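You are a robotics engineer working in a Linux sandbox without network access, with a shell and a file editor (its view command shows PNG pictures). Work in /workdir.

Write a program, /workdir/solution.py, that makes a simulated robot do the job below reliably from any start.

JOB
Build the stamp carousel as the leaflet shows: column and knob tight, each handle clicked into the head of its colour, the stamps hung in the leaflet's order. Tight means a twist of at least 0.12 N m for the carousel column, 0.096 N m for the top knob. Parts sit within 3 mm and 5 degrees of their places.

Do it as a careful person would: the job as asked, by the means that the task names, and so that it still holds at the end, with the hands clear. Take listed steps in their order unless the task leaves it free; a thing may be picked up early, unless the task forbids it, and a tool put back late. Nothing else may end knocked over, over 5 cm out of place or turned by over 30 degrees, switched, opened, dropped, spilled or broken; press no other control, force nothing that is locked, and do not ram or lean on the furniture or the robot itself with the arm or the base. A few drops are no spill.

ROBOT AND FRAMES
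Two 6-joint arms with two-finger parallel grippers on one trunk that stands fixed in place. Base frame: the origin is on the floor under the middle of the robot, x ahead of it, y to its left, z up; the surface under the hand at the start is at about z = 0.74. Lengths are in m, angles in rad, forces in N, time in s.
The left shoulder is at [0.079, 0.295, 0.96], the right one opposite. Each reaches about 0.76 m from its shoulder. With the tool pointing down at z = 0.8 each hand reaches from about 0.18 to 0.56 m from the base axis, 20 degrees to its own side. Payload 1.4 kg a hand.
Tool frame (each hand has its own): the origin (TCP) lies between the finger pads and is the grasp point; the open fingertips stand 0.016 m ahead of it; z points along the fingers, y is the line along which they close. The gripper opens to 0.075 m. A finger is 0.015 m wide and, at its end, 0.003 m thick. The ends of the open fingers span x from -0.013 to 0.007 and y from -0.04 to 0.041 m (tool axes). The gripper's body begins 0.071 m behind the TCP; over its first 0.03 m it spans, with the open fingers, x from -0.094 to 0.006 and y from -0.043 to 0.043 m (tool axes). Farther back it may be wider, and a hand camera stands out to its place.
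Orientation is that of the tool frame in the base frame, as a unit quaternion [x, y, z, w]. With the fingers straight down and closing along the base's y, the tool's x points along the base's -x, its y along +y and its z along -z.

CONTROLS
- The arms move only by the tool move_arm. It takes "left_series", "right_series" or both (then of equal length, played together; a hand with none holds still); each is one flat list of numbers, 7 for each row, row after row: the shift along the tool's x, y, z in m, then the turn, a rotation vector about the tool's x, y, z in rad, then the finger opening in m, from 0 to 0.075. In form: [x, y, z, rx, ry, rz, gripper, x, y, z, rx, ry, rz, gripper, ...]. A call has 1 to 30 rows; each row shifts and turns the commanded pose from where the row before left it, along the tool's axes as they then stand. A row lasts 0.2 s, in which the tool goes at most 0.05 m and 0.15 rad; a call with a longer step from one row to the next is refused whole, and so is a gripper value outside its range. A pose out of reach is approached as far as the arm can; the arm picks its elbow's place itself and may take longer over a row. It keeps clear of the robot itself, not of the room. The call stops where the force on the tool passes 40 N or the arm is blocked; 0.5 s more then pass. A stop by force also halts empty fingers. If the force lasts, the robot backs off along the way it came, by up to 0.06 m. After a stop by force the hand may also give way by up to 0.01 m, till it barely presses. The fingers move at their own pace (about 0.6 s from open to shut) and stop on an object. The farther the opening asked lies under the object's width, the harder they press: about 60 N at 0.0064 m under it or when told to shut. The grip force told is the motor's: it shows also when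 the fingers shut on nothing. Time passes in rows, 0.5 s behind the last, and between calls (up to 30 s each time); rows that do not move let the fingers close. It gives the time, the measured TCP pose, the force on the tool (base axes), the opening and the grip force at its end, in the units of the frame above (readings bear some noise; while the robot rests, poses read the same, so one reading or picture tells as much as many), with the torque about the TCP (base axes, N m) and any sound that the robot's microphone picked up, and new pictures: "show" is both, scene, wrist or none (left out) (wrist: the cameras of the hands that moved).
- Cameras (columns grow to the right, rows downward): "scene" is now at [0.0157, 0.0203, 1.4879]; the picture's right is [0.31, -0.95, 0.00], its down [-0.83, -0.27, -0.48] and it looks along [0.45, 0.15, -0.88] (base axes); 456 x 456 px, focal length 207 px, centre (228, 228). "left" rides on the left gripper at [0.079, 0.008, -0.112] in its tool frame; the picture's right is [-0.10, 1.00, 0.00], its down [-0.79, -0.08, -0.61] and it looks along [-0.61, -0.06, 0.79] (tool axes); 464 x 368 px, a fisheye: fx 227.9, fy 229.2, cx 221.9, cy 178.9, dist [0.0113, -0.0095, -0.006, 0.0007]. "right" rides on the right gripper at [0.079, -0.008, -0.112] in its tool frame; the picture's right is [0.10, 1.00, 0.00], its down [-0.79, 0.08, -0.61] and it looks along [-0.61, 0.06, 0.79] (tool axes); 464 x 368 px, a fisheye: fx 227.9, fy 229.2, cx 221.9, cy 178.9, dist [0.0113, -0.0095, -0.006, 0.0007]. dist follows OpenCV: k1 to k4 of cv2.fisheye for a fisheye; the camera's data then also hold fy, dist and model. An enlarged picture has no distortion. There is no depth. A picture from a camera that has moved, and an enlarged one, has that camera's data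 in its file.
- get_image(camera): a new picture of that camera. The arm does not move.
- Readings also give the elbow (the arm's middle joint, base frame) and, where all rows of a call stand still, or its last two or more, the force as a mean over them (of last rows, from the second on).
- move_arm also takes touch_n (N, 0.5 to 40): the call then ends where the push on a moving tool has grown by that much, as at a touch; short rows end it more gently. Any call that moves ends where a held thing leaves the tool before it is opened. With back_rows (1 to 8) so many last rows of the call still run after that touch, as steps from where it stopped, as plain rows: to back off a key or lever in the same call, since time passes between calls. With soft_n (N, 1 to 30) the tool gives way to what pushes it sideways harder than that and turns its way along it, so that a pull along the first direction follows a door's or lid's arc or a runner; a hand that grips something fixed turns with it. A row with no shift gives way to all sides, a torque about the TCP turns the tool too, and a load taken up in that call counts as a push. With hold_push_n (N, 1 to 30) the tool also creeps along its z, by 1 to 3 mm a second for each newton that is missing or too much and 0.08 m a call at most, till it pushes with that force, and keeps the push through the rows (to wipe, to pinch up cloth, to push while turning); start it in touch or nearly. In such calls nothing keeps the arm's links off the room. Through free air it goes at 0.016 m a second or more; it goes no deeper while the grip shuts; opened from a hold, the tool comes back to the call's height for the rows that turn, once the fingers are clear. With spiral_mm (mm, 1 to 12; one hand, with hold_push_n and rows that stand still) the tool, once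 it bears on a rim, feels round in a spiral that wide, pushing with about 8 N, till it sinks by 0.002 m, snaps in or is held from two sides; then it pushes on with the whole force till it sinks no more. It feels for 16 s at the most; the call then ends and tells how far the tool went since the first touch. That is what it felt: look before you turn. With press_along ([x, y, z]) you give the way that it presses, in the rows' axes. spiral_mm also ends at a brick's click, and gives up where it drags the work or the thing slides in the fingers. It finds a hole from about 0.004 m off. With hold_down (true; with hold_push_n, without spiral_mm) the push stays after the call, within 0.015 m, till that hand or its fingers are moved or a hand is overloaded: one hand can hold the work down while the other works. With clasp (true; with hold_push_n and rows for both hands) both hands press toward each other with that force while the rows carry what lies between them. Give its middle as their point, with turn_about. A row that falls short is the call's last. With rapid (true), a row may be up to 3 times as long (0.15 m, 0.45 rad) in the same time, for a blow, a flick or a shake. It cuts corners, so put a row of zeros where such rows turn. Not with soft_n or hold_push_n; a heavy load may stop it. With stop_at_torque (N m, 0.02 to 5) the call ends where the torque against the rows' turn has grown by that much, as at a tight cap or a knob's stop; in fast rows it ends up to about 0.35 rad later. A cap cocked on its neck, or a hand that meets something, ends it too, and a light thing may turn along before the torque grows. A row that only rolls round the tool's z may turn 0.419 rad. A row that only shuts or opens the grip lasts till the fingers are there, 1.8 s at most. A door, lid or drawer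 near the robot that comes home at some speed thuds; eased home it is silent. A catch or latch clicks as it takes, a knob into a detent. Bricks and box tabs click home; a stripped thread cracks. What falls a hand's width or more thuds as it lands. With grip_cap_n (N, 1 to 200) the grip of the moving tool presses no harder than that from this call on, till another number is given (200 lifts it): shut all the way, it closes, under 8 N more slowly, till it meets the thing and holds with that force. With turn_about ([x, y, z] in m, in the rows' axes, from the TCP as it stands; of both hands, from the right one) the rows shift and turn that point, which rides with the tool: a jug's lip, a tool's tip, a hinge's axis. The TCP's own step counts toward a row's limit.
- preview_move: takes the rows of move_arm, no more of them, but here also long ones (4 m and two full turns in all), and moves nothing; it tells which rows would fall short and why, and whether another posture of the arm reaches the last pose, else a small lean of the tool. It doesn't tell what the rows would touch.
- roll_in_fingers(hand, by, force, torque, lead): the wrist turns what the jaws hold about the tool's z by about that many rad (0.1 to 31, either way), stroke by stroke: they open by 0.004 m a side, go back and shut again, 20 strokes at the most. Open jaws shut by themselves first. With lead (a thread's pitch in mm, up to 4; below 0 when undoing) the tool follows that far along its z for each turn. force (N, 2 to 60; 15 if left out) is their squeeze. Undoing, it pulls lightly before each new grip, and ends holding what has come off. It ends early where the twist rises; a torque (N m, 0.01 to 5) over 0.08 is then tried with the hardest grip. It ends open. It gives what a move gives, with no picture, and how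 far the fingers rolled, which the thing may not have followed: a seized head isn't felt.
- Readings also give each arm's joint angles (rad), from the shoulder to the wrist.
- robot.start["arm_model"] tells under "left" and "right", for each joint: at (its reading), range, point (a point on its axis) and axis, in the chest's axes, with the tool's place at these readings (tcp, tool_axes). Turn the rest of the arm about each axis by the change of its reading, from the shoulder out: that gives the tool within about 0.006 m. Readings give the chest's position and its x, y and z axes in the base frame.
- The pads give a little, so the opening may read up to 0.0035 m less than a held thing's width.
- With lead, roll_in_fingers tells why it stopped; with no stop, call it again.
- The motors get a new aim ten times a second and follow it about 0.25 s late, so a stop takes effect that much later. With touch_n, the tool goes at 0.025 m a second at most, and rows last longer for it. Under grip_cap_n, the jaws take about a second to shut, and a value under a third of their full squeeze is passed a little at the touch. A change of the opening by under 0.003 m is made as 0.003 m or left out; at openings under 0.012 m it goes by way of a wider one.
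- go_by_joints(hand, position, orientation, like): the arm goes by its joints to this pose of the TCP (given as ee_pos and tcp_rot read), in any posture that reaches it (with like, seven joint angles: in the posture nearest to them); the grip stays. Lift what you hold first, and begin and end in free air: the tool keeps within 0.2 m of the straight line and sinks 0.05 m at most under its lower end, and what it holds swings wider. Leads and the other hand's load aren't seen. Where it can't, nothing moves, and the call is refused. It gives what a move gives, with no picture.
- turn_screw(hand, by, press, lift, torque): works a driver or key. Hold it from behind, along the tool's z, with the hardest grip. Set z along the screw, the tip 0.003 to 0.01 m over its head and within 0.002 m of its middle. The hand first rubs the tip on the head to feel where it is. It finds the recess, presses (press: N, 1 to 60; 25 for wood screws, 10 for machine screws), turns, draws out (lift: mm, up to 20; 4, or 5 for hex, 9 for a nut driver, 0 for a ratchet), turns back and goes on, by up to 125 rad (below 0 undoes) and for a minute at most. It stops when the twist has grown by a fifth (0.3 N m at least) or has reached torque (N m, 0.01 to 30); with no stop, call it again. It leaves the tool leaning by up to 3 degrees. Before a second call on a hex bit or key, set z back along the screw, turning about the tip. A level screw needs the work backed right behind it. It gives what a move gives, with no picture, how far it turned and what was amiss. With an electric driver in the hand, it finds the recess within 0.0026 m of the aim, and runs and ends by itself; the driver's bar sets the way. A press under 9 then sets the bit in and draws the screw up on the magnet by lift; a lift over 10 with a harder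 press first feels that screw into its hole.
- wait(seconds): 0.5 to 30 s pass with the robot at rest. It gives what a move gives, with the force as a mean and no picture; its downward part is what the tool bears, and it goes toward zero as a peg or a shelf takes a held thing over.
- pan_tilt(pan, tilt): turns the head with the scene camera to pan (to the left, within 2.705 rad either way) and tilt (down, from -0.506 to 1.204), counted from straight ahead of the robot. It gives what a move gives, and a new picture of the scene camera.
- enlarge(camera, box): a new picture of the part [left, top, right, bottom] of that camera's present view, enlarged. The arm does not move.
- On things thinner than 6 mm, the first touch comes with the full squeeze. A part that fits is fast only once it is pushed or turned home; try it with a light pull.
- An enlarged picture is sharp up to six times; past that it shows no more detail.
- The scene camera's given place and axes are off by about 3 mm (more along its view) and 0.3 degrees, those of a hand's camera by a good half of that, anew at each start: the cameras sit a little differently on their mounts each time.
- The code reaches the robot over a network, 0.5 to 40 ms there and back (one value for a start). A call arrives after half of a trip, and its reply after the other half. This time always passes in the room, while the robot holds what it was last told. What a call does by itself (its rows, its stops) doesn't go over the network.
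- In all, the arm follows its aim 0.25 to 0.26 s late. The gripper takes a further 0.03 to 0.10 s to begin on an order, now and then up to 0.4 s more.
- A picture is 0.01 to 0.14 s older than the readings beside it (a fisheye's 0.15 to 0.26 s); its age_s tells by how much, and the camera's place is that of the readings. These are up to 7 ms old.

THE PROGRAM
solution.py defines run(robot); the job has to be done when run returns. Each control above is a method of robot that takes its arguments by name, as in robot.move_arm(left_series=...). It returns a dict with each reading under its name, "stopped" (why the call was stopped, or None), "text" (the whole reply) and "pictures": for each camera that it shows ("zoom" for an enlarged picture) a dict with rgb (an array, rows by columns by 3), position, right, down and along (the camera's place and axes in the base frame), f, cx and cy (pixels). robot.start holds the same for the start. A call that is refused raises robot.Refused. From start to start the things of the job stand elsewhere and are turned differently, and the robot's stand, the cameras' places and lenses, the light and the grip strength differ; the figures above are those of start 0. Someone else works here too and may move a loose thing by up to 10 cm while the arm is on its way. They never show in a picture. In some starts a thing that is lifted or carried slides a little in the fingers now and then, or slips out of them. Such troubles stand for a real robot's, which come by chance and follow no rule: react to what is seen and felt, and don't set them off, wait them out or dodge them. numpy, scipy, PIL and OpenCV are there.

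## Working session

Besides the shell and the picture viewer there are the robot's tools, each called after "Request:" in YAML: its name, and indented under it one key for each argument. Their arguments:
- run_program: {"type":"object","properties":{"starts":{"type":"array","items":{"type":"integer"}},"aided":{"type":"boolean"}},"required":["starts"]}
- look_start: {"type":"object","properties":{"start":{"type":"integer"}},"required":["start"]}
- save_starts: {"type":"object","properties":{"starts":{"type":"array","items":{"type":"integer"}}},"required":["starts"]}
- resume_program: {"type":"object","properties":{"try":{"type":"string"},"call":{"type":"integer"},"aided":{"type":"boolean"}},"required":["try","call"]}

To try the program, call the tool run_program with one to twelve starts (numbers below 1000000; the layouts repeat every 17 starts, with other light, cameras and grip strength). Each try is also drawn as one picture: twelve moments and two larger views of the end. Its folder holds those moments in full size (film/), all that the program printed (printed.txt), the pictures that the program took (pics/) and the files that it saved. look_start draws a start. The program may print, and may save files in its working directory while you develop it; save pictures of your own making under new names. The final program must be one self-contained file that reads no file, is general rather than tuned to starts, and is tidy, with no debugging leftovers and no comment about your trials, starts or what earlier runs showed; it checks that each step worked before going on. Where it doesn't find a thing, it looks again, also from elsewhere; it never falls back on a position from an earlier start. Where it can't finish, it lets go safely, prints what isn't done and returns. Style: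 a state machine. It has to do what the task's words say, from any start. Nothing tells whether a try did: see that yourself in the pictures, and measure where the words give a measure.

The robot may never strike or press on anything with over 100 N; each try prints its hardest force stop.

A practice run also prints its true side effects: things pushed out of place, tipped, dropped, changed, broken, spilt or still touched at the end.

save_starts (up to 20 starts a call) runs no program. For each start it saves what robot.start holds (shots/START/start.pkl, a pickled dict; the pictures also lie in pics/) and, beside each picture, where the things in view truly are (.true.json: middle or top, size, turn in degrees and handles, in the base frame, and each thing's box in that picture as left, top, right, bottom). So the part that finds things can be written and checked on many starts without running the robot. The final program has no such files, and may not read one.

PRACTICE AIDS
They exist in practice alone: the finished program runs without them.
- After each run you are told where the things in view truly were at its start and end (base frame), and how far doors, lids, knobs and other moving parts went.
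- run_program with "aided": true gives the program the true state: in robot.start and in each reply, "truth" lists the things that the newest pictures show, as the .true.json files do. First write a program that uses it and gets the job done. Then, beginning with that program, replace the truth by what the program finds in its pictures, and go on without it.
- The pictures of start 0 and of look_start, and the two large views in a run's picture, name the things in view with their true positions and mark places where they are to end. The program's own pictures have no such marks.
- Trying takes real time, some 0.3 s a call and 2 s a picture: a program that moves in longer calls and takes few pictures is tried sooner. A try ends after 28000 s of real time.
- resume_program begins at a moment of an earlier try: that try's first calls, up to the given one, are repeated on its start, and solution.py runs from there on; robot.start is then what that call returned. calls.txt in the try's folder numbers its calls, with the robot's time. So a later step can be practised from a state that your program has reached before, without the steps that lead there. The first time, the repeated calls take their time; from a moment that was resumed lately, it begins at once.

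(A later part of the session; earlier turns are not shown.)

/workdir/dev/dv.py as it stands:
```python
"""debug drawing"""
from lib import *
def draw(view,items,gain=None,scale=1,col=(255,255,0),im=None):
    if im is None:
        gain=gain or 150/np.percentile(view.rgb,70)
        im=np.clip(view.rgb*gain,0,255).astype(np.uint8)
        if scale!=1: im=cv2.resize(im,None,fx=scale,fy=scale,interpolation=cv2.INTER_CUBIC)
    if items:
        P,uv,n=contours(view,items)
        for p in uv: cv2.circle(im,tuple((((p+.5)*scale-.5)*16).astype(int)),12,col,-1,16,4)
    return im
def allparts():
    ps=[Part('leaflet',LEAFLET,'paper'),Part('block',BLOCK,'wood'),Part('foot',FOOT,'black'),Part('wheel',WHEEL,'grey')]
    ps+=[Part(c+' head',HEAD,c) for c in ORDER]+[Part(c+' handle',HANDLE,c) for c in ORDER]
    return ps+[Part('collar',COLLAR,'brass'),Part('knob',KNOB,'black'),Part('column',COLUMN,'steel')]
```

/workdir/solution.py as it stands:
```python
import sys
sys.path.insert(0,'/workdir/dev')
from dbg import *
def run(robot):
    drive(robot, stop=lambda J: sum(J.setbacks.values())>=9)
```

```bash
cd /workdir/dev; cat src/50_job.py
```

```text
# ---------------------------------------------------------------- the job

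State = Enum('State', 'LOOK CALIBRATE CHOOSE CLEAR_SITE SLIDE_FOOT MOUNT TIGHTEN JOIN PRESS HANG RECOVER END')

# For the parts of the stand, in the leaflet's order: what each goes onto, the heights on that at which it is clear,
# meets it and is home, and the leans with which it may be held.
MOUNTS = {'column': ('foot', 0.042, 0.0343, 0.022, [0]), 'wheel': ('column', 0.149, 0.13, 0.095, range(-30, 41, 10)),
          'collar': ('column', 0.149, 0.13, 0.119, range(-20, 41, 10)), 'knob': ('column', 0.15, 0.142, 0.13, [0])}

# For the threaded parts: the height at which the thread takes, its pitch and its turns, and the squeeze at which
# the fingers slip a good way over the torque asked for.
THREADS = {'column': (0.027, 0.00125, 4, 50), 'knob': (0.1383, 0.001, 6, 16)}
PROOF_TORQUE = 0.18

JOIN_LEANS, HANG_LEANS = np.radians([50, 52.5, 55, 57.5, 60]), np.radians(range(-40, 51, 10))
PRESS_LEANS, PRESS_FORCES, FIRM_PUSH = np.radians(range(-30, 41, 10)), (8, 14, 19, 24, 28, 32), 24


class Job(Hands):
    """The state machine. Each state does one step, checks it and gives the next state; a setback leads to RECOVER."""

    MOST_STEPS, MOST_SETBACKS = 400, 7

    def __init__(self, robot):
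        super().__init__(robot)
        self.state, self.left, self.part, self.colour = State.LOOK, self.arms[0], None, None
        self.site, self.tight, self.first_slot = None, set(), None
        self.moves, self.reseats, self.setbacks = Counter(), Counter(), Counter()

    def run(self):
        for _ in range(self.MOST_STEPS):
            if self.state is not State.END:
                self.state = self.step()
        self.let_go()
        print('Not done: ' + ', '.join(self.undone()) if self.undone() else 'The stamp carousel is built.')

    def step(self):
        try:
            return getattr(self, 'on_' + self.state.name.lower())()
        except (Setback, self.robot.Refused) as trouble:
            print('Setback:', trouble)
            self.setbacks[self.undone()[0] if self.undone() else None] += 1
            return State.RECOVER if max(self.setbacks.values()) < self.MOST_SETBACKS + 4 else State.END

    def undone(self):
        """The names of the parts that are not in their places yet, in the leaflet's order."""
        names = [*MOUNTS, *(colour + ' stamp' for colour in ORDER)]
        return [name for name in names if name not in self.room.parts or not self.room[name].built
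                or name in THREADS and name not in self.tight or self.ill_seated(self.room[name])]

    def ill_seated(self, part):
        if part.shape is not STAMP or self.reseats[part] > 1:
            return False
        return apart(STAMP, part.T, hanging(self.room['wheel'], self.first_slot + ORDER.index(part.colour))) > 0.0023

    def let_go(self):
        """Leave the hands empty and clear of the work, as far as that can be."""
        with suppress(Setback, self.robot.Refused):
            if self.held:
                T = self.arm.T @ self.hold
                room = self.room.gap(shifted(T, -np.arange(0, 0.3, 0.003)[:, None] * UP), skin_balls(self.held.shape), [self.held])
                self.arm.follow(self.arm.line(shifted(self.arm.T, -0.003 * np.argmax(room < 0.001) * UP), partly=True))
                self.release()
            self.use(None)

    # choosing places

    def site_costs(self, P):
        """How much trouble it is to build at each point."""
        room, foot = self.room, self.room['foot'].place
        out = flat(P - SHOULDER['left'])
        cost = 4 * norm(flat(P - foot)) + 8 * np.maximum(0.26 - P[:, 1], 0) + 40 * np.maximum(np.abs(norm(out) - 0.335) - 0.035, 0)
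        for part in room.loose():
            if part.shape is not WHEEL:
                way = np.min([norm(flat(P + t * (foot - P) - end)) for t in np.linspace(0, 1, 9) for end in carry(part.T, part.shape.ends)], 0)
                near = np.minimum(norm(flat(P - part.place)), norm(flat(P + 0.06 * unit(out) - part.place)))
                cost += np.maximum(way < 0.08, (part.shape is not COLUMN) * np.clip((0.16 - near) / 0.04, 0, 1))
        heavy = [room['wheel'].item, room['block'].item]
        on_way = np.min([room.space(flat(P + t * (foot - P)), heavy, [0.002]) for t in np.linspace(0, 1, 9)], 0)
        lacks = [min(0.066, room.space(flat(foot), heavy, [0.002]) - 0.001) - on_way,
                 0.13 - room.space(P, [room['leaflet'].item, *room.fences]),
                 min(0.06, room.inland(foot)) - room.inland(P), norm(out) - 0.41]
        return cost + sum((lack > 0) * (5 + 300 * lack) for lack in lacks)

    def ghost(self):
        return CAROUSEL, pose(p=self.site + TABLE * UP)

    def allowed(self, P, clear=0.14):
        """Whether parts may be put at these points: off the foot's way, and neither under nor behind the carousel."""
        if self.site is None:
            return np.ones(len(P), bool)
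        return ((beside(P, self.room['foot'].place, self.site) > 0.1) & (norm(P - self.site) > clear)
                & ((beside(P, self.site, 1.25 * self.site) > 0.1) | (clear < 0.14)))

    def in_the_way(self):
        """The loose parts that lie on the foot's way, or that could hardly be taken once the carousel stands."""
        room, found = self.room, []
        sliding = norm(flat(room['foot'].place - self.site)) > 0.012
        for part in room.loose():
            distance = norm(flat(part.place - self.site))
            if part.shape is WHEEL or distance > 0.3 and not sliding:
                continue
            if sliding and beside(carry(part.T, part.shape.skin), room['foot'].place, self.site).min() < 0.067:
                found.append(part)
            elif part.shape is not COLUMN and distance < 0.25 and self.moves[part] < 2:
                with room.fenced(self.ghost()):
                    grasps = room.grasps(self.arms, part, part.T, LEANS[::2])
                if distance < 0.11 or not grasps or grasps[0][0] < -1.6:
                    found.append(part)
        return found

    def plan_shift(self, part, picks, places, least=-np.inf):
        """The best pair of a rated grasp and a rated place for a part, after its merit."""
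        best = least, None, None
        for value, T in places if picks else ():
            if value + (picks[0][0] - 0.4) / 2 > best[0]:
                merit, grasp = self.room.match(picks, part, T, 2 * (best[0] - value))
                if grasp:
                    best = value + merit / 2, grasp, T
        return best

    def shift(self, part, grasp, T):
        self.moves[part] += 1
        self.pick(part, grasp)
        self.put(T)

    def improve(self, part, worth, least):
        """Move a part to, or toward, a place where its worth is more than least; tells whether it did."""
        room, tilt = self.room, part.shape.tilts[0]
        picks = room.grasps(self.arms, part, part.T)
        places = room.places(part, tilt, worth, lambda P: self.allowed(P, 0.1 if part.shape is COLUMN else 0.14))
        best = self.plan_shift(part, picks, places, least)
        if best[0] < -4.5 and places and places[0][0] > best[0] + 2:
            puts = best_first([entry for _, T in places[:3] for entry in room.grasps(self.arms, part, T)])
            for tilt in {0.0, part.shape.tilts[-1]} & set(part.shape.tilts):
                rest = part.shape.resting(tilt, 0)
                usable = best_first(sorted(puts, key=lambda entry: -entry[0] - entry[1].ease(rest))[:12])
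                stops = room.places(part, tilt, lambda: room.match(usable, part, part.T)[0] / 2 + places[0][0] - 1, self.allowed)
                best = max(best, self.plan_shift(part, picks, stops, best[0]), key=lambda entry: entry[0])
        if best[1]:
            self.shift(part, *best[1:])
        return bool(best[1])

    def ready(self, part, puts):
        """The best of these rated grasps with which to take a part; None if it was moved to a better place instead."""
        if not puts:
            raise Setback('no way to put the %s in its place' % part.name)
        merit, grasp = self.room.match(puts, part, part.T)
        least = merit + 0.3 + self.moves[part] / 2
        if least < puts[0][0] - 1.0 and self.improve(part, lambda: self.room.match(puts[:8], part, part.T)[0], least):
            return None
        if grasp is None:
            raise Setback('no way to take the %s' % part.name)
        return grasp

    def hangs(self, colour):
        """The slot for a stamp, and the rated grasps with which it can be hung there."""
        wheel, stamp = self.room['wheel'], self.room.parts.get(colour + ' stamp') or Part(colour, STAMP, colour)
        if self.first_slot is None:
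            out = flat(wheel.place - SHOULDER['left']) @ wheel.T[:3, :3]
            self.first_slot = round(np.arctan2(out[1], out[0]) * 3 / np.pi)
        slot = self.first_slot + ORDER.index(colour)
        return slot, self.room.grasps(self.arms, stamp, hanging(wheel, slot), HANG_LEANS, way_off(wheel, slot))

    def fits(self, head, handle):
        """The rated grasps with which a handle can be stood in its head."""
        return self.room.grasps(self.arms, handle, head.T @ pose(p=PEG_HOME * UP), JOIN_LEANS)

    def presses(self, handle, T):
        """The rated grasps with which a handle that stands at T can be pressed down."""
        return self.room.grasps(self.arms, handle, T, PRESS_LEANS, push=FIRM_PUSH)

    # the states

    def on_look(self):
        self.survey()
        if self.room.ground is None:
            if sum(part.T is None for part in self.room.parts.values()) > 4:
                raise Setback('too little of the kit is to be seen')
            self.room.stake_out()
        if not all(arm.cal.sightings for arm in self.arms):
            return State.CALIBRATE
        if self.room.missing():
            self.scout()
        return State.CHOOSE

    def on_calibrate(self):
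        for arm in self.arms[::-1]:
            if not arm.cal.sightings:
                self.calibrate(arm)
            if not arm.cal.sightings:
                raise Setback('the %s hand cannot tell where it is' % arm.side)
        return State.LOOK

    def on_choose(self):
        room, undone = self.room, self.undone()
        if not undone or self.setbacks[undone[0]] >= self.MOST_SETBACKS:
            return State.END
        name, self.colour = undone[0], undone[0].split()[0]
        needed = [part for part in room.missing() if part.name.startswith(self.colour) or part.shape in (FOOT, WHEEL, BLOCK, LEAFLET)]
        if not self.setbacks[name]:
            room.shunned = []
        if needed:
            needed[0].misses = []
            raise Setback('the %s is nowhere to be seen' % needed[0].name)
        if name == 'column' and not room[name].built:
            if self.site is None:
                P = np.vstack([flat(room['foot'].place), room.grid()])
                self.site = P[np.argmin(self.site_costs(P) + 0.3 * (np.arange(len(P)) > 0))]
            if self.in_the_way():
                return State.CLEAR_SITE
            if norm(flat(room['foot'].place - self.site)) > 0.012:
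                return State.SLIDE_FOOT
        if name in room.parts:
            self.part = room[name]
            return State.HANG if name not in MOUNTS else State.TIGHTEN if self.part.built else State.MOUNT
        head, handle = room.halves(self.colour)
        return State.PRESS if apart(HANDLE, handle.T, head.T @ pose(p=PEG_HOME * UP)) < 0.009 else State.JOIN

    def on_clear_site(self):
        room, best = self.room, (-np.inf, None)
        for part in sorted(self.in_the_way(), key=lambda part: (part.shape is COLUMN, self.moves[part])):
            picks = room.grasps(self.arms, part, part.T)
            leans = JOIN_LEANS[::2] if part.shape is HANDLE else [0.0]
            later = [(0.0, Grasp(arm, part.shape, 0, lean)) for arm in self.arms[:1 + (part.shape in (HEAD, HANDLE))] for lean in leans]
            plain = [(-1.0, Grasp(arm, part.shape, 0, lean + (part.shape is HANDLE) * np.pi / 2)) for arm in self.arms for lean in (0, 0.5, -0.5)]
            with room.fenced(self.ghost()):
                places = room.places(part, part.shape.tilts[0], lambda: room.match(later + plain, part, part.T)[0], self.allowed)
            best = max(best, (*self.plan_shift(part, picks, places), part), key=lambda entry: entry[0])
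            if best[0] > -2.5:
                break
        if best[1]:
            self.shift(best[3], *best[1:3])
        elif not self.improve(part, lambda: room.match(later, part, part.T)[0], -np.inf):
            raise Setback('no way to clear a place for the carousel')
        return State.LOOK

    def on_slide_foot(self):
        room, foot = self.room, self.room['foot']
        stops = [shifted(foot.T, t * flat(self.site - foot.place)) for t in (0, 0.5, 1)]
        grasps = [Grasp(self.left, FOOT, 0, lean) for lean in np.radians(range(-20, 56, 5))]
        merits = np.array([np.min([room.rate(grasp, foot, T) for T in stops], 0) for grasp in grasps])
        if merits.max() == -np.inf:
            raise Setback('no way to slide the foot')
        k, heading = np.unravel_index(merits.argmax(), merits.shape)
        self.drag(foot, grasps[k], heading, self.site)
        return State.LOOK

    def on_mount(self):
        room, part = self.room, self.part
        base, clear, mouth, seat, leans = MOUNTS[part.name]
        base = room[base]
        grasp = self.ready(part, room.grasps([self.left], part, base.T @ pose(p=seat * UP), np.radians(leans), (clear - seat) * UP))
        if grasp is None:
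            return State.LOOK
        self.pick(part, grasp)
        self.enter(base, clear, mouth)
        part.built = True
        if part.name in THREADS:
            self.engage(base, *THREADS[part.name][:2])
            return State.TIGHTEN
        home = any(self.lower(base, seat - 0.001, force) < 0.0035 for force in (1, 3, 5, 8))
        if self.lower(base, seat - 0.006) < 0.0025:
            part.built, self.aloft = False, True
            raise Setback('the %s meets no seat' % part.name)
        self.release(seated(self.arm.T @ self.hold, base.T, seat))
        if self.sight(part, [self.look()]) < 0.5 and not home:
            raise Setback('the %s is not home' % part.name)
        return State.LOOK

    def on_tighten(self):
        part, (base, _, _, seat, _) = self.part, MOUNTS[self.part.name]
        base = self.room[base]
        if self.held is not part:
            self.take(part, Grasp(self.left, part.shape, 0, 0.0))
        self.screw(base, seat, *THREADS[part.name][1:], PROOF_TORQUE)
        self.tight.add(part.name)
        self.release(seated(self.arm.T @ self.hold, base.T, seat))
        return State.LOOK

    def on_join(self):
        room = self.room
        head, handle = room.halves(self.colour)
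        hangs, stamp = self.hangs(self.colour)[1][:6], Part('', STAMP, self.colour)
        picks = {(grasp.arm, grasp.grip, grasp.lean): merit for merit, grasp in room.grasps(self.arms, handle, handle.T, JOIN_LEANS)}

        def worth():
            joins = [merit + max(picks.get((grasp.arm, grasp.grip, grasp.lean), -2.2), -2.2)
                     for merit, grasp in self.fits(head, handle)]
            merit = max(joins, default=-np.inf) + max(room.match(hangs, stamp, head.T)[0] - hangs[0][0], -2.6)
            presses = self.presses(handle, shifted(head.T, PEG_HOME * UP + 0.01 * unit(head.place)))
            return merit + min(max((press for press, grasp in presses if grasp.grip < 2), default=-np.inf) + 1.5, 0)

        if not hangs:
            raise Setback('no way to hang the %s stamp' % self.colour)
        least = worth() + 0.5 + self.moves[head] / 2 if slant(head.T) < 0.2 and head.T[2, 3] < TABLE + 0.003 else -np.inf
        if least < -3.5 and self.improve(head, worth, least):
            return State.LOOK
        grasp = self.ready(handle, self.fits(head, handle))
        if grasp is None:
            return State.LOOK
        self.pick(handle, grasp)
        for arm in self.arms:
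            arm.clicked = False
        self.enter(head, PEG_CLEAR, PEG_MEETS)
        self.lower(head, PEG_HOME + 0.001, 1.0)
        self.release(head.T @ pose(p=(PEG_HOME + 0.0015) * UP))
        return State.LOOK

    def on_press(self):
        room = self.room
        head, handle = room.halves(self.colour)
        puts = self.hangs(self.colour)[1]
        steep = [(merit, grasp) for merit, grasp in puts if grasp.grip == 0 and abs(grasp.lean) < 0.4]
        onward = room.match(steep, Part('', STAMP, self.colour), head.T, puts[0][0] - 0.9)[1] if steep else None
        grasps = self.presses(handle, handle.T)
        if not (onward or grasps):
            self.moves[head] -= 4
            if self.improve(handle, lambda: 0.0, -np.inf):
                return State.LOOK
            raise Setback('no way to press the %s home' % handle.name)
        self.take(handle, Grasp(onward.arm, HANDLE, 0, onward.lean, FIRM_PUSH) if onward else grasps[0][1])
        with suppress(Setback):
            for force in PRESS_FORCES:
                if not any(arm.clicked for arm in self.arms):
                    self.lower(head, PEG_HOME, force)
        if not any(arm.clicked for arm in self.arms) and self.setbacks[self.colour + ' stamp'] < 3:
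            raise Setback('the %s did not click' % handle.name)
        self.part = self.held = room.join(self.colour)
        self.hold = self.hold @ pose(p=-PEG_HOME * UP)
        if onward:
            self.grasp = onward
            return State.HANG
        self.release(head.T)
        return State.LOOK

    def on_hang(self):
        stamp, wheel = self.part, self.room['wheel']
        slot, puts = self.hangs(self.colour)
        if stamp.built and puts:
            self.reseats[stamp] += 1
            self.take(stamp, puts[0][1])
        else:
            grasp = self.grasp if self.held is stamp else self.ready(stamp, puts)
            if grasp is None:
                return State.LOOK
            self.pick(stamp, grasp)
            self.hang(wheel, slot)
        self.seat(wheel, slot)
        return State.LOOK

    def on_recover(self):
        if self.arm:
            self.room.shunned.append(self.arm.T)
            self.get_clear(self.allowed)
        if not self.room['column'].built:
            self.site = None
        return State.LOOK


def run(robot):
    Job(robot).run()
```

```bash
cd /workdir/dev; cat src/45_hands.py
```

```text
# ---------------------------------------------------------------- taking and putting

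PARKED = {'left': np.array([0.55, -0.1, 1.75, 1.35, 0, 0]), 'right': np.array([-0.55, -0.1, 1.75, 1.35, 0, 0])}

# Tool poses to look from: x, y (for the left arm), z, heading, lean and sideways lean.
FIRST_LOOKS = ((0.36, 0.3, 0.9, 0, 0, 0), (0.36, 0.15, 0.87, 1.0, 0, 0.3), (0.4, 0.02, 0.9, -1.1, 0.1, -0.2),
               (0.33, 0.12, 0.88, -0.3, -0.25, 0.45), (0.42, 0.12, 0.89, 0, 0.75, 0), (0.38, 0.2, 0.86, -1.3, 0.4, 0))
SECOND_LOOKS = ((0.46, 0.4, 0.95, -1.4, 0, 0), (0.42, 0.12, 0.96, 0.3, 0, 0), (0.47, 0.2, 0.95, -1.2, 0, 0))

# Where a hole is felt for, along the line of sight and across it. A part that misses tends to slide away from the camera.
FEELING = np.array([(0, 0), (-2, 0), (-0.5, 0), (-4, 0), (2, 0), (-1, 1), (-1, -1), (4, 0)]) / 1000

# The force in N with which a part is borne; the foot is only lightened, to slide easily.
WEIGHTS = {COLUMN: 1.8, WHEEL: 1.2, FOOT: 8.0}


class Hands(Eyes):
    """The skills of which the job is made."""

    def __init__(self, robot):
        super().__init__(robot)
        self.heading, self.aloft, self.way_out = None, False, []

    def use(self, arm):
        """Make this the arm at work, and park the other."""
        for other in self.arms:
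            if other is not arm and np.abs(other.a - PARKED[other.side]).max() > 0.15:
                known = self.room.ground is not None
                other.move(other.paced(self.room.route(other, PARKED[other.side], other.grip) if known else [PARKED[other.side]]))
        self.arm = arm

    def travel(self, tool, opening=None):
        arm = self.arm
        arm.cal.use(arm.cal.x)
        goal = arm.joints_for(tool, 0.0)
        if np.isnan(goal).any():
            raise Setback('a pose is out of reach of the %s arm' % arm.side)
        self.way_out = []
        if self.held:
            corners = self.room.route(arm, goal, arm.opening, [skin_balls(self.held.shape, self.hold)], [self.held])
            arm.move(arm.paced(corners, 0.022, 0.1))
        else:
            arm.move(arm.paced(self.room.route(arm, goal, opening or arm.grip)), opening)

    def viewpoints(self, arm, looks):
        """Go to each of these poses that is free, in turn."""
        self.use(arm)
        s = 1 if arm.side == 'left' else -1
        for x, y, z, heading, lean, aside in looks:
            out = np.arctan2(s * y - SHOULDER[arm.side][1], x - SHOULDER[arm.side][0])
            tool = pose(rot(s * aside * bearing(out)) @ tool_axes(out + s * heading, lean), (x, s * y, z))
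            if not np.isnan(arm.joints_for(tool)).any() and self.room.gap(tool[None], hand_balls(0.075))[0] > 0.025:
                self.travel(tool, 0.075)
                yield

    def calibrate(self, arm):
        for _ in self.viewpoints(arm, FIRST_LOOKS):
            self.look((40, 40, 20, 20, 12)[min(len(arm.cal.sightings), 4)])

    def survey(self):
        """Bring the whole room up to date with the head's camera."""
        self.use(None)
        plan = self.plan_view(View(self.robot.pan_tilt(pan=0.15, tilt=0.95)['pictures']['scene']))
        self.seek(plan, self.confirm(plan))

    def scout(self):
        """Look for the missing parts with the hands' cameras."""
        for arm in self.arms:
            for _ in self.viewpoints(arm, SECOND_LOOKS):
                self.seek(self.plan_view(self.look()), self.room.missing())
                if not self.room.missing():
                    return

    def take(self, part, grasp, heading=None):
        """Close the fingers on a part, after a look at it from close by."""
        arm, planned = grasp.arm, part.T
        self.use(arm)
        if heading is None:
            heading = self.room.rate(grasp, part, planned).argmax()
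        G, self.grasp = grasp.tool(HEADINGS[heading]), grasp
        self.travel(backed(planned @ G, grasp.back), grasp.opening)
        if self.sight(part, [self.look()]) < (0.4 if part.shape is COLUMN else 0.55):
            part.misses.append(planned)
            raise Setback('the %s is not where it was' % part.name)
        if apart(part.shape, part.T, planned) > 0.004 and self.room.rate(grasp, part, part.T)[heading] < -4:
            raise Setback('the %s lies otherwise than was thought' % part.name)
        tool, tips = part.T @ G, 0.012 * UP
        self.way_out = [backed(tool, grasp.back)]
        above = backed(tool, grasp.back - 0.025)
        arm.move(arm.line(above))
        arm.settle(above, tips)
        arm.move(arm.line(tool, step=0.004), least=1)
        arm.settle(tool, tips)
        arm.set_grip(0.0, grip_cap_n=200)
        if abs(arm.opening + 0.0015 - grasp.width) > 0.003:
            if arm.opening < 0.002:
                part.misses.append(part.T)
                part.built = part.shape is FOOT
            raise Setback('the fingers did not close well on the %s' % part.name)
        self.held, self.heading, self.hold = part, heading, inv(arm.T) @ part.T
        at, axis = carry(self.hold, grasp.height * UP), self.hold[:3, 2]
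        self.hold = moved(self.hold, np.r_[0, -at[1], 0, swing(axis, unit(axis * [1, 0, 1]))], at)
        part.misses = []

    def pick(self, part, grasp):
        if self.held is not part:
            self.take(part, grasp)
        arm = self.arm
        arm.weight, self.aloft = WEIGHTS.get(part.shape, 0.0), True
        arm.move(arm.line(shifted(arm.T, RISE), step=0.005), least=1)
        self.way_out = []

    def release(self, T=None):
        """Let go of the held part, which is then at T, and draw the hand back."""
        arm, part = self.arm, self.held
        arm.weight = 0.0
        arm.follow([arm.a], dwell=1)
        part.T = arm.T @ self.hold if T is None else T
        self.held, self.aloft, self.way_out = None, False, [backed(arm.T, self.grasp.back)]
        arm.set_grip(self.grasp.opening, grip_cap_n=200)
        arm.move(arm.line(self.way_out[0], partly=True), least=1)
        self.way_out = []

    def spun(self, goal, way=RISE):
        """The goal for the held part, turned about its own axis as suits the arm best."""
        merit = self.room.rate(self.grasp, self.held, goal, way)
        if merit.max() == -np.inf:
            raise Setback('the %s cannot be put there' % self.held.name)
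        return goal @ pose(rot(UP * (HEADINGS[merit.argmax()] - HEADINGS[self.heading])))

    def carry_to(self, T):
        """Bring the held part to the pose T and look at it there."""
        self.travel(T @ inv(self.hold))
        self.way_out = [self.arm.T]
        return self.look()

    def has_slid(self):
        """Whether the part sits in the fingers too far from how it was taken for a fine fit."""
        return apart(self.held.shape, self.hold, inv(self.grasp.tool(HEADINGS[self.heading]))) > 0.012

    def put(self, goal, checked=True):
        """Set the held part down on the table."""
        part, arm, goal = self.held, self.arm, self.spun(goal)
        view = self.carry_to(shifted(goal, RISE))
        try:
            self.check_hold([view])
        except Setback:
            if checked:
                raise
        if self.has_slid():
            goal = shifted(part.T, (TABLE - part.shape.lowest(part.T)) * UP)
        arm.follow(arm.line(shifted(goal, -0.001 * UP) @ inv(self.hold), step=0.004))
        self.release(shifted(goal, flat(carry(arm.T @ self.hold, part.shape.bulb) - carry(goal, part.shape.bulb))))
        if self.sight(part, [self.look()]) < (0.4 if part.shape is COLUMN else 0.55):
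            part.T = None
            raise Setback('the %s did not stay where it was put' % part.name)

    def drag(self, part, grasp, heading, site):
        """Slide a heavy part over the table."""
        self.take(part, grasp, heading)
        arm, start, way = self.arm, self.arm.T, flat(site - part.place)
        arm.weight = WEIGHTS[part.shape]
        arm.follow([arm.a])
        for share in np.linspace(0, 1, int(norm(way) / 0.03) + 2)[1:]:
            arm.move(arm.line(shifted(start, share * way + 0.001 * UP), step=0.004), least=1, force=2 * unit(way))
        self.release(pose(p=flat(carry(arm.T @ self.hold, self.grasp.height * UP)) + TABLE * UP))
        self.sight(part, [self.look()])

    def height_on(self, base):
        return carry(inv(base.T) @ self.arm.T, self.hold[:3, 3])[2]

    def lower(self, base, height, force=0.0):
        """Move the held part along the axis of another to a height on it, and tell how far over that it stays."""
        arm, now = self.arm, self.arm.T @ self.hold
        goal = turned(now, swing(now[:3, 2], base.T[:3, 2]), now[:3, 3])
        goal[:3, 3] = carry(base.T, height * UP)
        arm.follow(arm.line(goal @ inv(self.hold), self.hold[:3, 3], 0.0025), force=-force * UP)
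        return self.height_on(base) - height

    def aim_at(self, base, height):
        """Correct the held part and the part under it, unless the wheel hides that, by a close-up of where they will meet."""
        part, view, box = self.held, self.look(), 0.022 * SQUARE
        views = [view, self.enlarged(view, np.vstack([part.place + box, carry(base.T, (height - 0.02) * UP) + box]))]
        self.check_hold(views)
        if self.has_slid():
            raise Setback('the %s has slid in the fingers' % part.name)
        if part.shape is not WHEEL and self.sight(base, views) < 0.5:
            base.misses.append(base.T)
            raise Setback('the %s is not where it was' % base.name)
        base.misses = []

    def enter(self, base, clear, mouth, depth=0.004):
        """Bring the held part over another, which it clears and then meets at these heights, and find the way into or onto it."""
        arm = self.arm
        self.travel(self.spun(base.T @ pose(p=mouth * UP), (clear - mouth) * UP) @ pose(p=(clear - mouth) * UP) @ inv(self.hold))
        self.way_out = [arm.T]
        for attempt, (along, across) in enumerate(FEELING):
            if attempt % 2 == 0:
                if attempt:
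                    self.lower(base, mouth + 0.005)
                self.aim_at(base, clear)
            self.lower(base, mouth + 0.005)
            sight = flat(unit(carry(base.T, mouth * UP) - arm.camera[:3, 3]))
            aside = along * sight + across * np.cross(UP, unit(sight))
            there = arm.take_aim(self.hold[:3, 3], carry(base.T, (mouth - 0.001) * UP) + aside)
            arm.follow(np.linspace(arm.a, there, 4)[1:])
            if self.lower(base, mouth - depth, 1.0) < depth / 2:
                self.aloft = False
                return
        raise Setback('the %s does not go onto the %s' % (self.held.name, base.name))

    def twist(self, base, to, pitch=0.0, force=0.0):
        """Turn the hand about the axis of a part till the wrist is at an angle; gives the torque that it met."""
        arm, now = self.arm, self.arm.T @ self.hold
        by = arm.cal.x[Calibration.OFFSET][5] + to - arm.a[5]
        turns = np.linspace(0, by, int(abs(by) / 0.13) + 2)[1:, None]
        start = turned(now, swing(now[:3, 2], UP), now[:3, 3])
        poses = pose(rot(turns * UP) @ start[:3, :3], flat(base.place) + (now[2, 3] + pitch * turns / (2 * np.pi)) * UP)
        path = arm.joints_for(poses @ inv(self.hold), 0.0)
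        if np.isnan(path).any():
            raise Setback('the hand cannot turn round the %s' % base.name)
        return np.sign(by) * arm.follow(path, force=-force * UP)[0][5] * STIFFNESS[5] / 1.15

    def rehold(self, base, height):
        """Take it as known that the held part is at this height on another."""
        self.hold = inv(self.arm.T) @ shifted(self.arm.T @ self.hold, (height - self.height_on(base)) * UP)

    def engage(self, base, start, pitch):
        """Press the held part down till it bears on the start of its thread, and turn it in before it is first let go."""
        if not any(self.lower(base, start - beyond, 3.0) > beyond / 2 for beyond in (0.003, 0.008, 0.016)):
            self.held.built = False
            raise Setback('the %s meets no thread' % self.held.name)
        self.rehold(base, start)
        self.twist(base, -1.85, pitch, 2.0)

    def screw(self, base, seat, pitch, turns, squeeze, torque):
        """Turn the held part clockwise, stroke by stroke, till it withstands a torque at three more angles of the wrist.

        The fingers squeeze only so hard that they slip before anything is strained."""
        arm, proofs, strokes = self.arm, 0, int(1.7 * turns) + 2
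        for stroke in range(strokes + 16):
            start, *stops = ((1.85, 0.9, 0.0, -0.9, -1.85), (-1.0, -1.3), (0.2, -0.1), (1.4, 1.1))[proofs]
            height, arm.weight = max(self.height_on(base), seat), 0.0
            arm.set_grip(self.grasp.opening + 0.002, grip_cap_n=200)
            self.twist(base, start)
            self.lower(base, height)
            arm.set_grip(0.0, grip_cap_n=min(squeeze * 1.2 ** max(stroke - strokes - proofs, 0), 200))
            if arm.opening < self.grasp.width - 0.005:
                self.held.built = False
                raise Setback('the %s is no longer between the fingers' % self.held.name)
            self.rehold(base, height)
            proofs = proofs + 1 if any(self.twist(base, stop, pitch, 2.0) > torque for stop in stops) else 0
            if proofs == 4:
                return
        raise Setback('the %s does not get tight' % self.held.name)

    def hang(self, wheel, slot):
        """Slide the held stamp's neck into a slot of the wheel."""
        arm, stamp = self.arm, self.held
        spin = inv(hanging(wheel, slot)) @ self.spun(hanging(wheel, slot), way_off(wheel, slot))

        def tool_at(out, up):
            return hanging(wheel, slot, out, up) @ spin @ inv(self.hold)

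        self.travel(tool_at(0.1, 0.011))
        self.way_out = [arm.T]
        self.look()
        for _ in range(4):
            arm.move(arm.line(tool_at(0.089, 0.011)))
            view = self.look()
            if self.sight(wheel, [view]) < 0.5:
                raise Setback('the wheel is not where it was')
            self.check_hold([view, self.enlarged(view, stamp.place - 0.03 * UP + 0.03 * SQUARE)])
            if self.has_slid():
                raise Setback('the %s has slid in the fingers' % stamp.name)
            neck = carry(self.hold, 0.04 * UP)
            arm.move(arm.line(tool_at(0.084, 0.011), step=0.003), least=1)
            arm.settle(tool_at(0.084, 0.011), neck)
            arm.follow(arm.line(tool_at(HANG, 0.008), step=0.002))
            if carry(inv(hanging(wheel, slot)) @ arm.T, neck)[0] < 0.006:
                self.way_out.insert(0, arm.T)
                return
        raise Setback('the %s does not go into its slot' % stamp.name)

    def seat(self, wheel, slot):
        """Lower the ball of the held stamp, whose neck is in a slot, onto its place on the wheel."""
        arm, stamp, neck = self.arm, self.held, carry(self.hold, 0.04 * UP)
        rest = seated(arm.T @ self.hold, hanging(wheel, slot), 0.0)
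        over = shifted(rest, 0.005 * UP) @ inv(self.hold)
        arm.follow(arm.line(over, step=0.002))
        arm.settle(over, neck)
        arm.follow(arm.line(shifted(over, -0.006 * UP), step=0.002))
        stamp.built = True
        self.release(shifted(rest, flat(carry(arm.T, neck) - carry(rest, 0.04 * UP))))

    def get_clear(self, allowed):
        """After a setback: back out of whatever the hand was doing, and set down what it still holds."""
        arm, part = self.arm, self.held
        if part and self.aloft and arm.opening < 0.002:
            self.release()
            part.T = None
        elif part and not self.aloft:
            self.release()
        elif not part and self.way_out:
            arm.set_grip(self.grasp.opening)
        while self.way_out:
            arm.follow(arm.line(self.way_out.pop(0), partly=True))
        if self.held:
            places = [(merit - 2 * (k > 0), T) for k, tilt in enumerate(part.shape.tilts)
                      for merit, T in self.room.places(part, tilt, lambda: self.room.rate(self.grasp, part, part.T.copy()).max(), allowed)]
            if not places:
                raise Setback('no place to set the %s down' % part.name)
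            self.put(best_first(places)[0][1], checked=False)
```

```bash
cd /workdir/dev; cat src/40_eyes.py; cat dbg.py; cat build.py
```

```text
# ---------------------------------------------------------------- keeping track of the table

LEVEL = [0.004, 0.004, 1e-4, 1e-3, 1e-3, 0.08]
SQUARE = np.array([(1, 1, 0), (1, -1, 0), (-1, 1, 0), (-1, -1, 0)])

# The least merit at which a part counts as found in a plan view.
SURE = {COLUMN: 0.28, KNOB: 0.55}


class Eyes:
    """Brings the room up to date from pictures. One arm is at work at a time, and holds one part at the most."""

    def __init__(self, robot):
        self.robot, self.room = robot, Room()
        self.arms = [Arm(robot, side) for side in ('left', 'right')]
        self.arm = self.held = self.grasp = self.hold = None

    def others(self, skip=()):
        if self.held:
            self.held.T = self.arm.T @ self.hold
        return self.room.items(skip)

    def enlarged(self, view, P):
        """An enlarged picture that shows these points."""
        by_hand, uv = view.dist is not None, view.project(P) + 0.5
        half = np.clip(np.ptp(uv, axis=0).max(), view.size[0] / 5.5, view.size.min()) / 2
        middle = np.clip((uv.min(0) + uv.max(0)) / 2, half, view.size - half)
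        box = [float(v) for v in (*(middle - half), *(middle + half))]
        zoom = View(self.robot.enlarge(camera=self.arm.side if by_hand else 'scene', box=box)['pictures']['zoom'])
        zoom.T = view.T @ inv(view.told) @ zoom.told
        if by_hand:
            zoom.mask_hand(self.arm.T, self.arm.opening)
        return zoom

    def plan_view(self, view):
        tiles = [(x, y, 0.75) + 0.15 * SQUARE for x in (0.33, 0.62) for y in (-0.28, -0.02, 0.24, 0.5)]
        if self.room['leaflet'].T is None:
            tiles.append((0.7, 0.15, 0.85) + 0.3 * SQUARE)
        return Plan([view] + [self.enlarged(view, tile) for tile in tiles if view.shows(view.project(tile.mean(0)))])

    def follow_wheel(self, plan):
        """Refine the pose of the wheel, which has play on the column and tips toward the stamps that it bears."""
        wheel, stamps = self.room['wheel'], self.room.hung()
        if stamps:
            M, support, _ = fit([plan], [part.item for part in (wheel, *stamps)], carry(wheel.T, WHEEL.middle),
                                np.repeat([1e-4, 0.05], 3), self.room.items([wheel, *stamps]), (6, 4, 2, 2))
            for part in (wheel, *stamps) if support > 0.5 and slant(M @ wheel.T) < 0.08 else ():
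                part.T = M @ part.T

    def follow_carousel(self, plan):
        """Refine the pose of what is built, and strike off stamps that no longer hang on it."""
        room, foot, stamps = self.room, self.room['foot'], self.room.hung()
        self.follow_wheel(plan)
        if self.sight(foot, [plan]) < 0.5 and self.sight(foot, [plan], 0.11) < 0.5:
            return
        turns = [turned(np.eye(4), UP * k * np.pi / 3, foot.place) for k in range(6)]
        M = max(turns, key=lambda M: sum(plan.shows_bulb(stamp, M @ stamp.T) for stamp in stamps))
        for part in room.group(foot):
            part.T = M @ part.T
        self.follow_wheel(plan)
        for stamp in stamps:
            if plan.shows_bulb(stamp, stamp.T):
                stamp.T = fit([plan], [stamp.item], stamp.place, LEVEL, room.items([stamp]), (6, 4, 2, 2))[0] @ stamp.T
            else:
                stamp.T, stamp.built = None, False

    def confirm(self, plan):
        """The parts that the plan view doesn't show where they were thought to be."""
        room, unseen = self.room, []
        begun = len(room.group(room['foot'])) > 1
        if begun:
            self.follow_carousel(plan)
        for part in room.parts.values():
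            if part.T is None:
                unseen.append(part)
            elif not (part.shape is LEAFLET or part.built and begun):
                others = room.items([part])
                merit, T = plan.judge(*part.item, others, plan.paint_of(part))
                if merit * part.trust(T) < SURE.get(part.shape, 0.5) or plan.stacked(part.shape, T, others)[2, 3] > T[2, 3]:
                    unseen.append(part)
                elif apart(part.shape, T, part.T) > 0.0015 or part.shape is WHEEL:
                    part.T = T
        return unseen

    def paired(self, plan, part):
        """Whether a head or a handle is found with the handle standing in the head, where each hides much of the other."""
        if part.shape not in (HEAD, HANDLE):
            return False
        head, handle = self.room.halves(part.colour)
        merit, T = plan.find(Part('', STAMP, part.colour), self.room.items([head, handle]))
        if merit < 0.57 or slant(T) > 0.1:
            return False
        head.T, handle.T = T, T @ pose(p=(PEG_HOME + 0.001) * UP)
        return True

    def seek(self, plan, parts):
        """Find these parts in a plan view; one that isn't found keeps its pose only if that is out of sight."""
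        room, parts = self.room, [part for part in parts if not self.paired(plan, part)]
        for item in room.items(parts) + room.fences:
            plan.claim(*item)
        while parts:
            others, part = room.items(parts), parts.pop(0)
            holes = [room['block'].T @ pose(p=(x, y, 0.006)) for x, y, _, _ in BLOCK.marks
                     if part.shape is HANDLE and room['block'].T is not None]
            merit, T = plan.find(part, others, holes)
            if merit > SURE.get(part.shape, 0.45):
                part.T = T
                plan.claim(*part.item)
            elif part.T is not None and (plan.hidden(part, others) < 0.15 or part.trust(part.T) < 1):
                part.T = None

    def look(self, reach=0):
        """Take a picture with the hand, and correct the arm by the things that it shows."""
        arm, unfit = self.arm, [self.room['leaflet'], self.room['column'], self.held]
        view = View(arm.picture(), arm.camera)
        view.mask_hand(arm.T, arm.opening)
        anchors, others = self.others(unfit), [part.item for part in unfit if part and part.T is not None]
        support, info, T = locate(view, anchors, others, reach)
        if support < 0.65 and not reach:
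            wide = locate(view, anchors, others, 12)
            support, info, T = wide if wide[0] > support + 0.15 else (support, info, T)
        if support > 0.5:
            arm.cal.learn(arm.q, arm.aim - arm.q, T, info)
            arm.cal.base = T @ inv(arm.camera) @ arm.cal.base
        view.T = arm.camera
        return view

    def sight(self, part, views, reach=0.015):
        """Refine the pose of a part that is at rest, and tell how well the pictures bear it out."""
        group = self.room.group(part)
        plain = [member for member in group if member.shape is not COLUMN and member is not self.held] or group
        others, lead = self.others(plain), max(plain, key=lambda member: member.shape.radius)
        if lead.shape is COLUMN:
            starts = [(0.006, np.linspace(-0.06, 0.06, 13), others, 0.0005)]
        else:
            starts = [None, (reach, np.linspace(-0.5, 0.5, 15), others, max(0.0012, reach / 40))]
        best = 0.3, np.eye(4)
        for start in starts:
            M = search(views, *lead.item, *start)[1] @ inv(lead.T) if start else np.eye(4)
            fine, support, _ = fit(views, [(member.shape, M @ member.T) for member in plain], carry(M, lead.place), LEVEL,
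                                   others, (2, 2) if lead.shape is COLUMN else (6, 4, 2, 2))
            if support > best[0] + 0.1:
                best = support, fine @ M
            if support > 0.72:
                break
        for member in group:
            member.T = best[1] @ member.T
        return best[0]

    def check_hold(self, views):
        """Refine the pose of the held part in the hand. Its depth is kept unless it has clearly slid."""
        part, tool = self.held, self.arm.T
        others, about = self.others([part]), carry(part.T, self.grasp.height * UP)

        def refit(T, depth, tilt):
            M, support, _ = fit(views, [(part.shape, T)], about, [0.003, 0.002, depth, 0.003, tilt, 0.003], others,
                                (10, 8, 5, 3, 2, 2), tool[:3, :3])
            return support, M @ T

        support, T = refit(part.T, 0.002, 0.05)
        if support < 0.7:
            slides = np.array([x * tool[:3, 0] + z * tool[:3, 2] for x in np.linspace(-0.012, 0.012, 25) for z in np.linspace(-0.012, 0.018, 21)])
            tilts = [turned(part.T, tilt * tool[:3, 1], about) for tilt in np.linspace(-0.5, 0.5, 21)]
            matches = np.array([sum(view.match(part.shape, tilted, slides, others) for view in views) for tilted in tilts])
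            k, j = np.unravel_index(matches.argmax(), matches.shape)
            wide = refit(shifted(tilts[k], slides[j]), 0.002, 0.05)
            support, T = wide if wide[0] > support + 0.15 else (support, T)
        M = T @ inv(part.T)
        if abs((carry(M, about) - about) @ tool[:3, 2]) < 0.0018 and norm(rotvec(M[:3, :3])) * part.shape.length < 0.0012:
            support, T = refit(part.T, 0.00005, 0.003)
        if support < 0.35:
            raise Setback('the %s is not in the fingers as it was' % part.name)
        part.T, self.hold = T, inv(tool) @ T
        return support
"""experiment harness: call counting, checkpoints at every state, tracing, overlays"""
from lib import *
import lib,pickle,time,os,io,sys,hashlib,traceback,json,re
from dv import draw
np.set_printoptions(precision=1,suppress=True,linewidth=190)
SH={n:getattr(lib,n) for n in dir(lib) if n.isupper() and isinstance(getattr(lib,n),(Round,Slab))}
T0=time.time()
LOGF=[None]
def log(*a):
    if LOGF[0] is None: LOGF[0]=open('log.txt','w')
    print(*a,file=LOGF[0],flush=True)
SEEN=set()
class Rob:
    def __init__(s,r,n=0): s.r,s.n,s.start,s.Refused=r,n,r.start,r.Refused;s.truth=r.start.get('truth');s.clock=r.start.get('clock',0);s.last=r.start
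    def __getattr__(s,k):
        def f(**kw):
            s.n+=1;rep=getattr(s.r,k)(**kw);s.clock=rep.get('clock',s.clock);s.last=rep
            if rep.get('truth'): s.truth=rep['truth']
            if rep.get('pictures') and os.path.isdir('pics'):
                new=set(os.listdir('pics'))-SEEN;SEEN.update(new);open('pics.txt','a').write('%d %s\n'%(s.n,' '.join(sorted(x for x in new if x.endswith('png')))))
            if rep.get('heard'): log('  [%d] heard: %s'%(s.n,rep['heard']))
            if 'out of reach' in rep.get('text',''): log('  [%d] STOPPED REACH: %s'%(s.n,rep['text'][:300]))
            if rep.get('stopped'): log('  [%d] STOPPED: %s'%(s.n,rep['stopped']))
            return rep
        return f
def key(rep): return hashlib.md5(repr([rep.get(k) for k in ('clock','left_ee_pos','right_ee_pos','left_wrist_force','right_wrist_force')]).encode()).hexdigest()[:12]
class Pk(pickle.Pickler):
    def persistent_id(s,o):
        if isinstance(o,Rob): return 'robot'
        if isinstance(o,(Round,Slab)):
            for n,v in SH.items():
                if v is o: return n
def save(H):
    os.makedirs('ck',exist_ok=True)
    keep=[A.reply for A in H.arms]
    for A in H.arms: A.reply={**{k:v for k,v in A.reply.items() if k!='truth'},'pictures':{}}
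    p='ck/%d.pkl'%H.robot.n
    if not os.path.exists(p):
        with open(p,'wb') as f: Pk(f).dump((H.robot.n,H))
    for A,r in zip(H.arms,keep): A.reply=r
def ck(run,n,robot=None):
    R=Rob(robot,n) if robot else None
    class U(pickle.Unpickler):
        def persistent_load(s,k): return R if k=='robot' else SH[k]
    J=U(open('/workdir/runs/%s/ck/%d.pkl'%(run,n),'rb')).load()[1];J.room.__dict__.setdefault('shunned',[]);return J
def snap(H,view,tag,items=None):
    if not SNAP[0]: return
    c=time.process_time()
    im=draw(view,H.others() if items is None else items,scale=1.5 if view.size[0]<600 else 1)
    cv2.putText(im,'%d %s'%(H.robot.n,tag),(5,22),0,.7,(0,255,0),2)
    k=0
    while os.path.exists('v/%04d_%d.jpg'%(H.robot.n,k)): k+=1
    os.makedirs('v',exist_ok=True);cv2.imwrite('v/%04d_%d.jpg'%(H.robot.n,k),im[...,::-1],[1,88])
def mm(v): return np.asarray(v)*1000
def diff(A,B,about=(0,0,0)): return np.r_[carry(A,about)-carry(B,about),rotvec(A[:3,:3]@B[:3,:3].T)]*1000
SNAP=[1];VERB=[1]
def wrap(C,name):
    def deco(f):
        f0=getattr(C,name)
        setattr(C,name,lambda *a,**k:f(f0,*a,**k))
    return deco
def trace():
    @wrap(Eyes,'sight')
    def _(f,self,part,views,*a,**k):
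        T=part.T;r=f(self,part,views,*a,**k);log('  [%d] sight %s %.2f'%(self.robot.n,part.name,r),diff(part.T,T,part.shape.bulb)[[0,1,2,5]])
        if not isinstance(views[-1],Plan): snap(self,views[-1],'sight %s %.2f'%(part.name,r))
        return r
    @wrap(Eyes,'check_hold')
    def _(f,self,views,*a,**k):
        h=self.hold
        try: r=f(self,views,*a,**k)
        except Setback: snap(self,views[-1],'hold FAIL');raise
        log('  [%d] hold %.2f'%(self.robot.n,r),diff(self.hold,h,self.grasp.height*UP));snap(self,views[-1],'hold %.2f'%r)
        return r
    @wrap(lib,'locate')
    def _(f,view,*a):
        r=f(view,*a);log('  [%d] locate(%d) %.2f'%(CUR[0].robot.n,a[-1],r[0]),diff(r[2],view.T,(0,0,.15)));return r
    @wrap(Eyes,'seek')
    def _(f,self,plan,parts):
        parts=list(parts);old={p:p.T for p in parts};f(self,plan,parts)
        if len(parts)<19:
            for p in parts: log('  [%d] sought %s:'%(self.robot.n,p.name),None if p.T is None else (mm(p.place),'tilt %.0f'%np.degrees(slant(p.T)),None if old[p] is None else 'moved %.1f'%mm(apart(p.shape,p.T,old[p]))))
        snap(self,plan,'plan')
    @wrap(Eyes,'confirm')
    def _(f,self,plan):
        old={p:p.T for p in self.room.parts.values()};r=f(self,plan)
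        for p,T in old.items():
            if T is not None and p.T is not None and not p.built and apart(p.shape,p.T,T)>.001: log('  [%d] confirm moved %s'%(self.robot.n,p.name),diff(p.T,T,p.shape.bulb)[[0,1,2,5]])
        return r
    @wrap(Eyes,'follow_carousel')
    def _(f,self,plan):
        f(self,plan);w=self.room['wheel']
        if self.room.hung(): log('  [%d] wheel tilt %.0f stamps'%(self.robot.n,mm(slant(w.T))),*[mm(carry(inv(hanging(w,self.first_slot+ORDER.index(p.colour))),p.T[:3,3])) for p in self.room.hung()])
    @wrap(Hands,'lower')
    def _(f,self,base,height,*a,**k):
        Q=self.arm.T@self.hold;r=f(self,base,height,*a,**k);P=self.arm.T@self.hold
        v=unit(flat(Q[:3,3]-self.arm.camera[:3,3]));d=Q[:3,3]-base.T[:3,3]
        log('  [%d] lower %.1f %s ->'%(self.robot.n,height*1e3,a),mm(P[:3,3]-base.T[:3,3]),mm(P[:2,2]),'from',mm([d@v,np.cross(v,d)[2],d[2]]),mm(Q[:2,2]));return r
    @wrap(Hands,'twist')
    def _(f,self,base,to,*a,**k):
        r=f(self,base,to,*a,**k);P=self.arm.T@self.hold
        log('  [%d] twist %.2f -> %.2f Nm'%(self.robot.n,to,r),mm(P[:3,3]-base.T[:3,3]),'open %.1f'%mm(self.arm.opening));return r
    @wrap(Hands,'take')
    def _(f,self,part,g,h=None):
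        log('  [%d] take %s %s grip %d lean %.0f merit %.2f at'%(self.robot.n,part.name,g.arm.side,g.grip,np.degrees(g.lean),self.room.rate(g,part,part.T).max()),mm(part.place))
        try: f(self,part,g,h)
        finally: log('  [%d] took: opening %.1f (width %.1f)'%(self.robot.n,mm(g.arm.opening),mm(g.width)))
    @wrap(Hands,'put')
    def _(f,self,goal,*a,**k):
        log('  [%d] put %s at'%(self.robot.n,self.held.name),mm(carry(goal,self.held.shape.bulb)));f(self,goal,*a,**k)
    @wrap(Arm,'settle')
    def _(f,self,T,about,*a,**k):
        n=self.robot.n;r=f(self,T,about,*a,**k);log('  [%d] settle(%d)'%(self.robot.n,self.robot.n-n),diff(self.T,T,about));return r
    @wrap(Arm,'follow')
    def _(f,self,path,*a,**k):
        r=f(self,path,*a,**k)
        open('moves.txt','a').write('%d %s %.1f rows %d a %s short %s pull %s %s\n'%(self.robot.n,self.side[0],self.robot.clock,len(path),np.round(self.a,2).tolist(),mm(r[0]),mm(self.aim-self.q),k.get('force','')));return r
    @wrap(Job,'step')
    def _(f,self):
        CUR[0]=self
        if self.state is not State.CHOOSE:
            log('== [%d] %s %s  robot %.0f s, real %.0f s'%(self.robot.n,self.state.name,self.undone()[:1],self.robot.clock,time.time()-T0))
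        save(self)
        if self.state is State.CHOOSE and self.robot.truth: open('truth.jsonl','a').write(json.dumps([self.robot.n,self.robot.truth],default=lambda o:o.tolist())+'\n')
        if STOP[0] and STOP[0](self): raise Stop()
        return f(self)
    def pr(*a): log('!! [%d]'%CUR[0].robot.n,*a);print('[%d]'%CUR[0].robot.n,*a)
    lib.print=pr
class Stop(Exception): pass
CUR=[None];STOP=[None]
def drive(robot,stop=None,prepare=None,at=None):
    trace();STOP[0]=stop
    J=ck(*at,robot) if at else Job(Rob(robot))
    log('started',time.strftime('%H:%M:%S'))
    CUR[0]=J
    if prepare: prepare(J)
    try: J.run()
    except Stop: print('stopped at',J.robot.n,J.state.name)
    except Exception: log(traceback.format_exc());print(traceback.format_exc()[-600:])
    print('calls %d robot %.0f s real %.0f s'%(J.robot.n,J.robot.clock,time.time()-T0));log('END real %.0f'%(time.time()-T0))
    return J
def pic(f):
    from PIL import Image
    j=json.load(open(f[:-4]+'.json'));j['rgb']=np.array(Image.open(f).convert('RGB'));return j
import glob,sys
s=''.join(open(f).read().rstrip('\n')+'\n\n\n' for f in sorted(glob.glob('/workdir/dev/src/*.py'))).rstrip('\n')+'\n'
open('/workdir/dev/lib.py','w').write(s)
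if len(sys.argv)>1: open('/workdir/solution.py','w').write(s)
```

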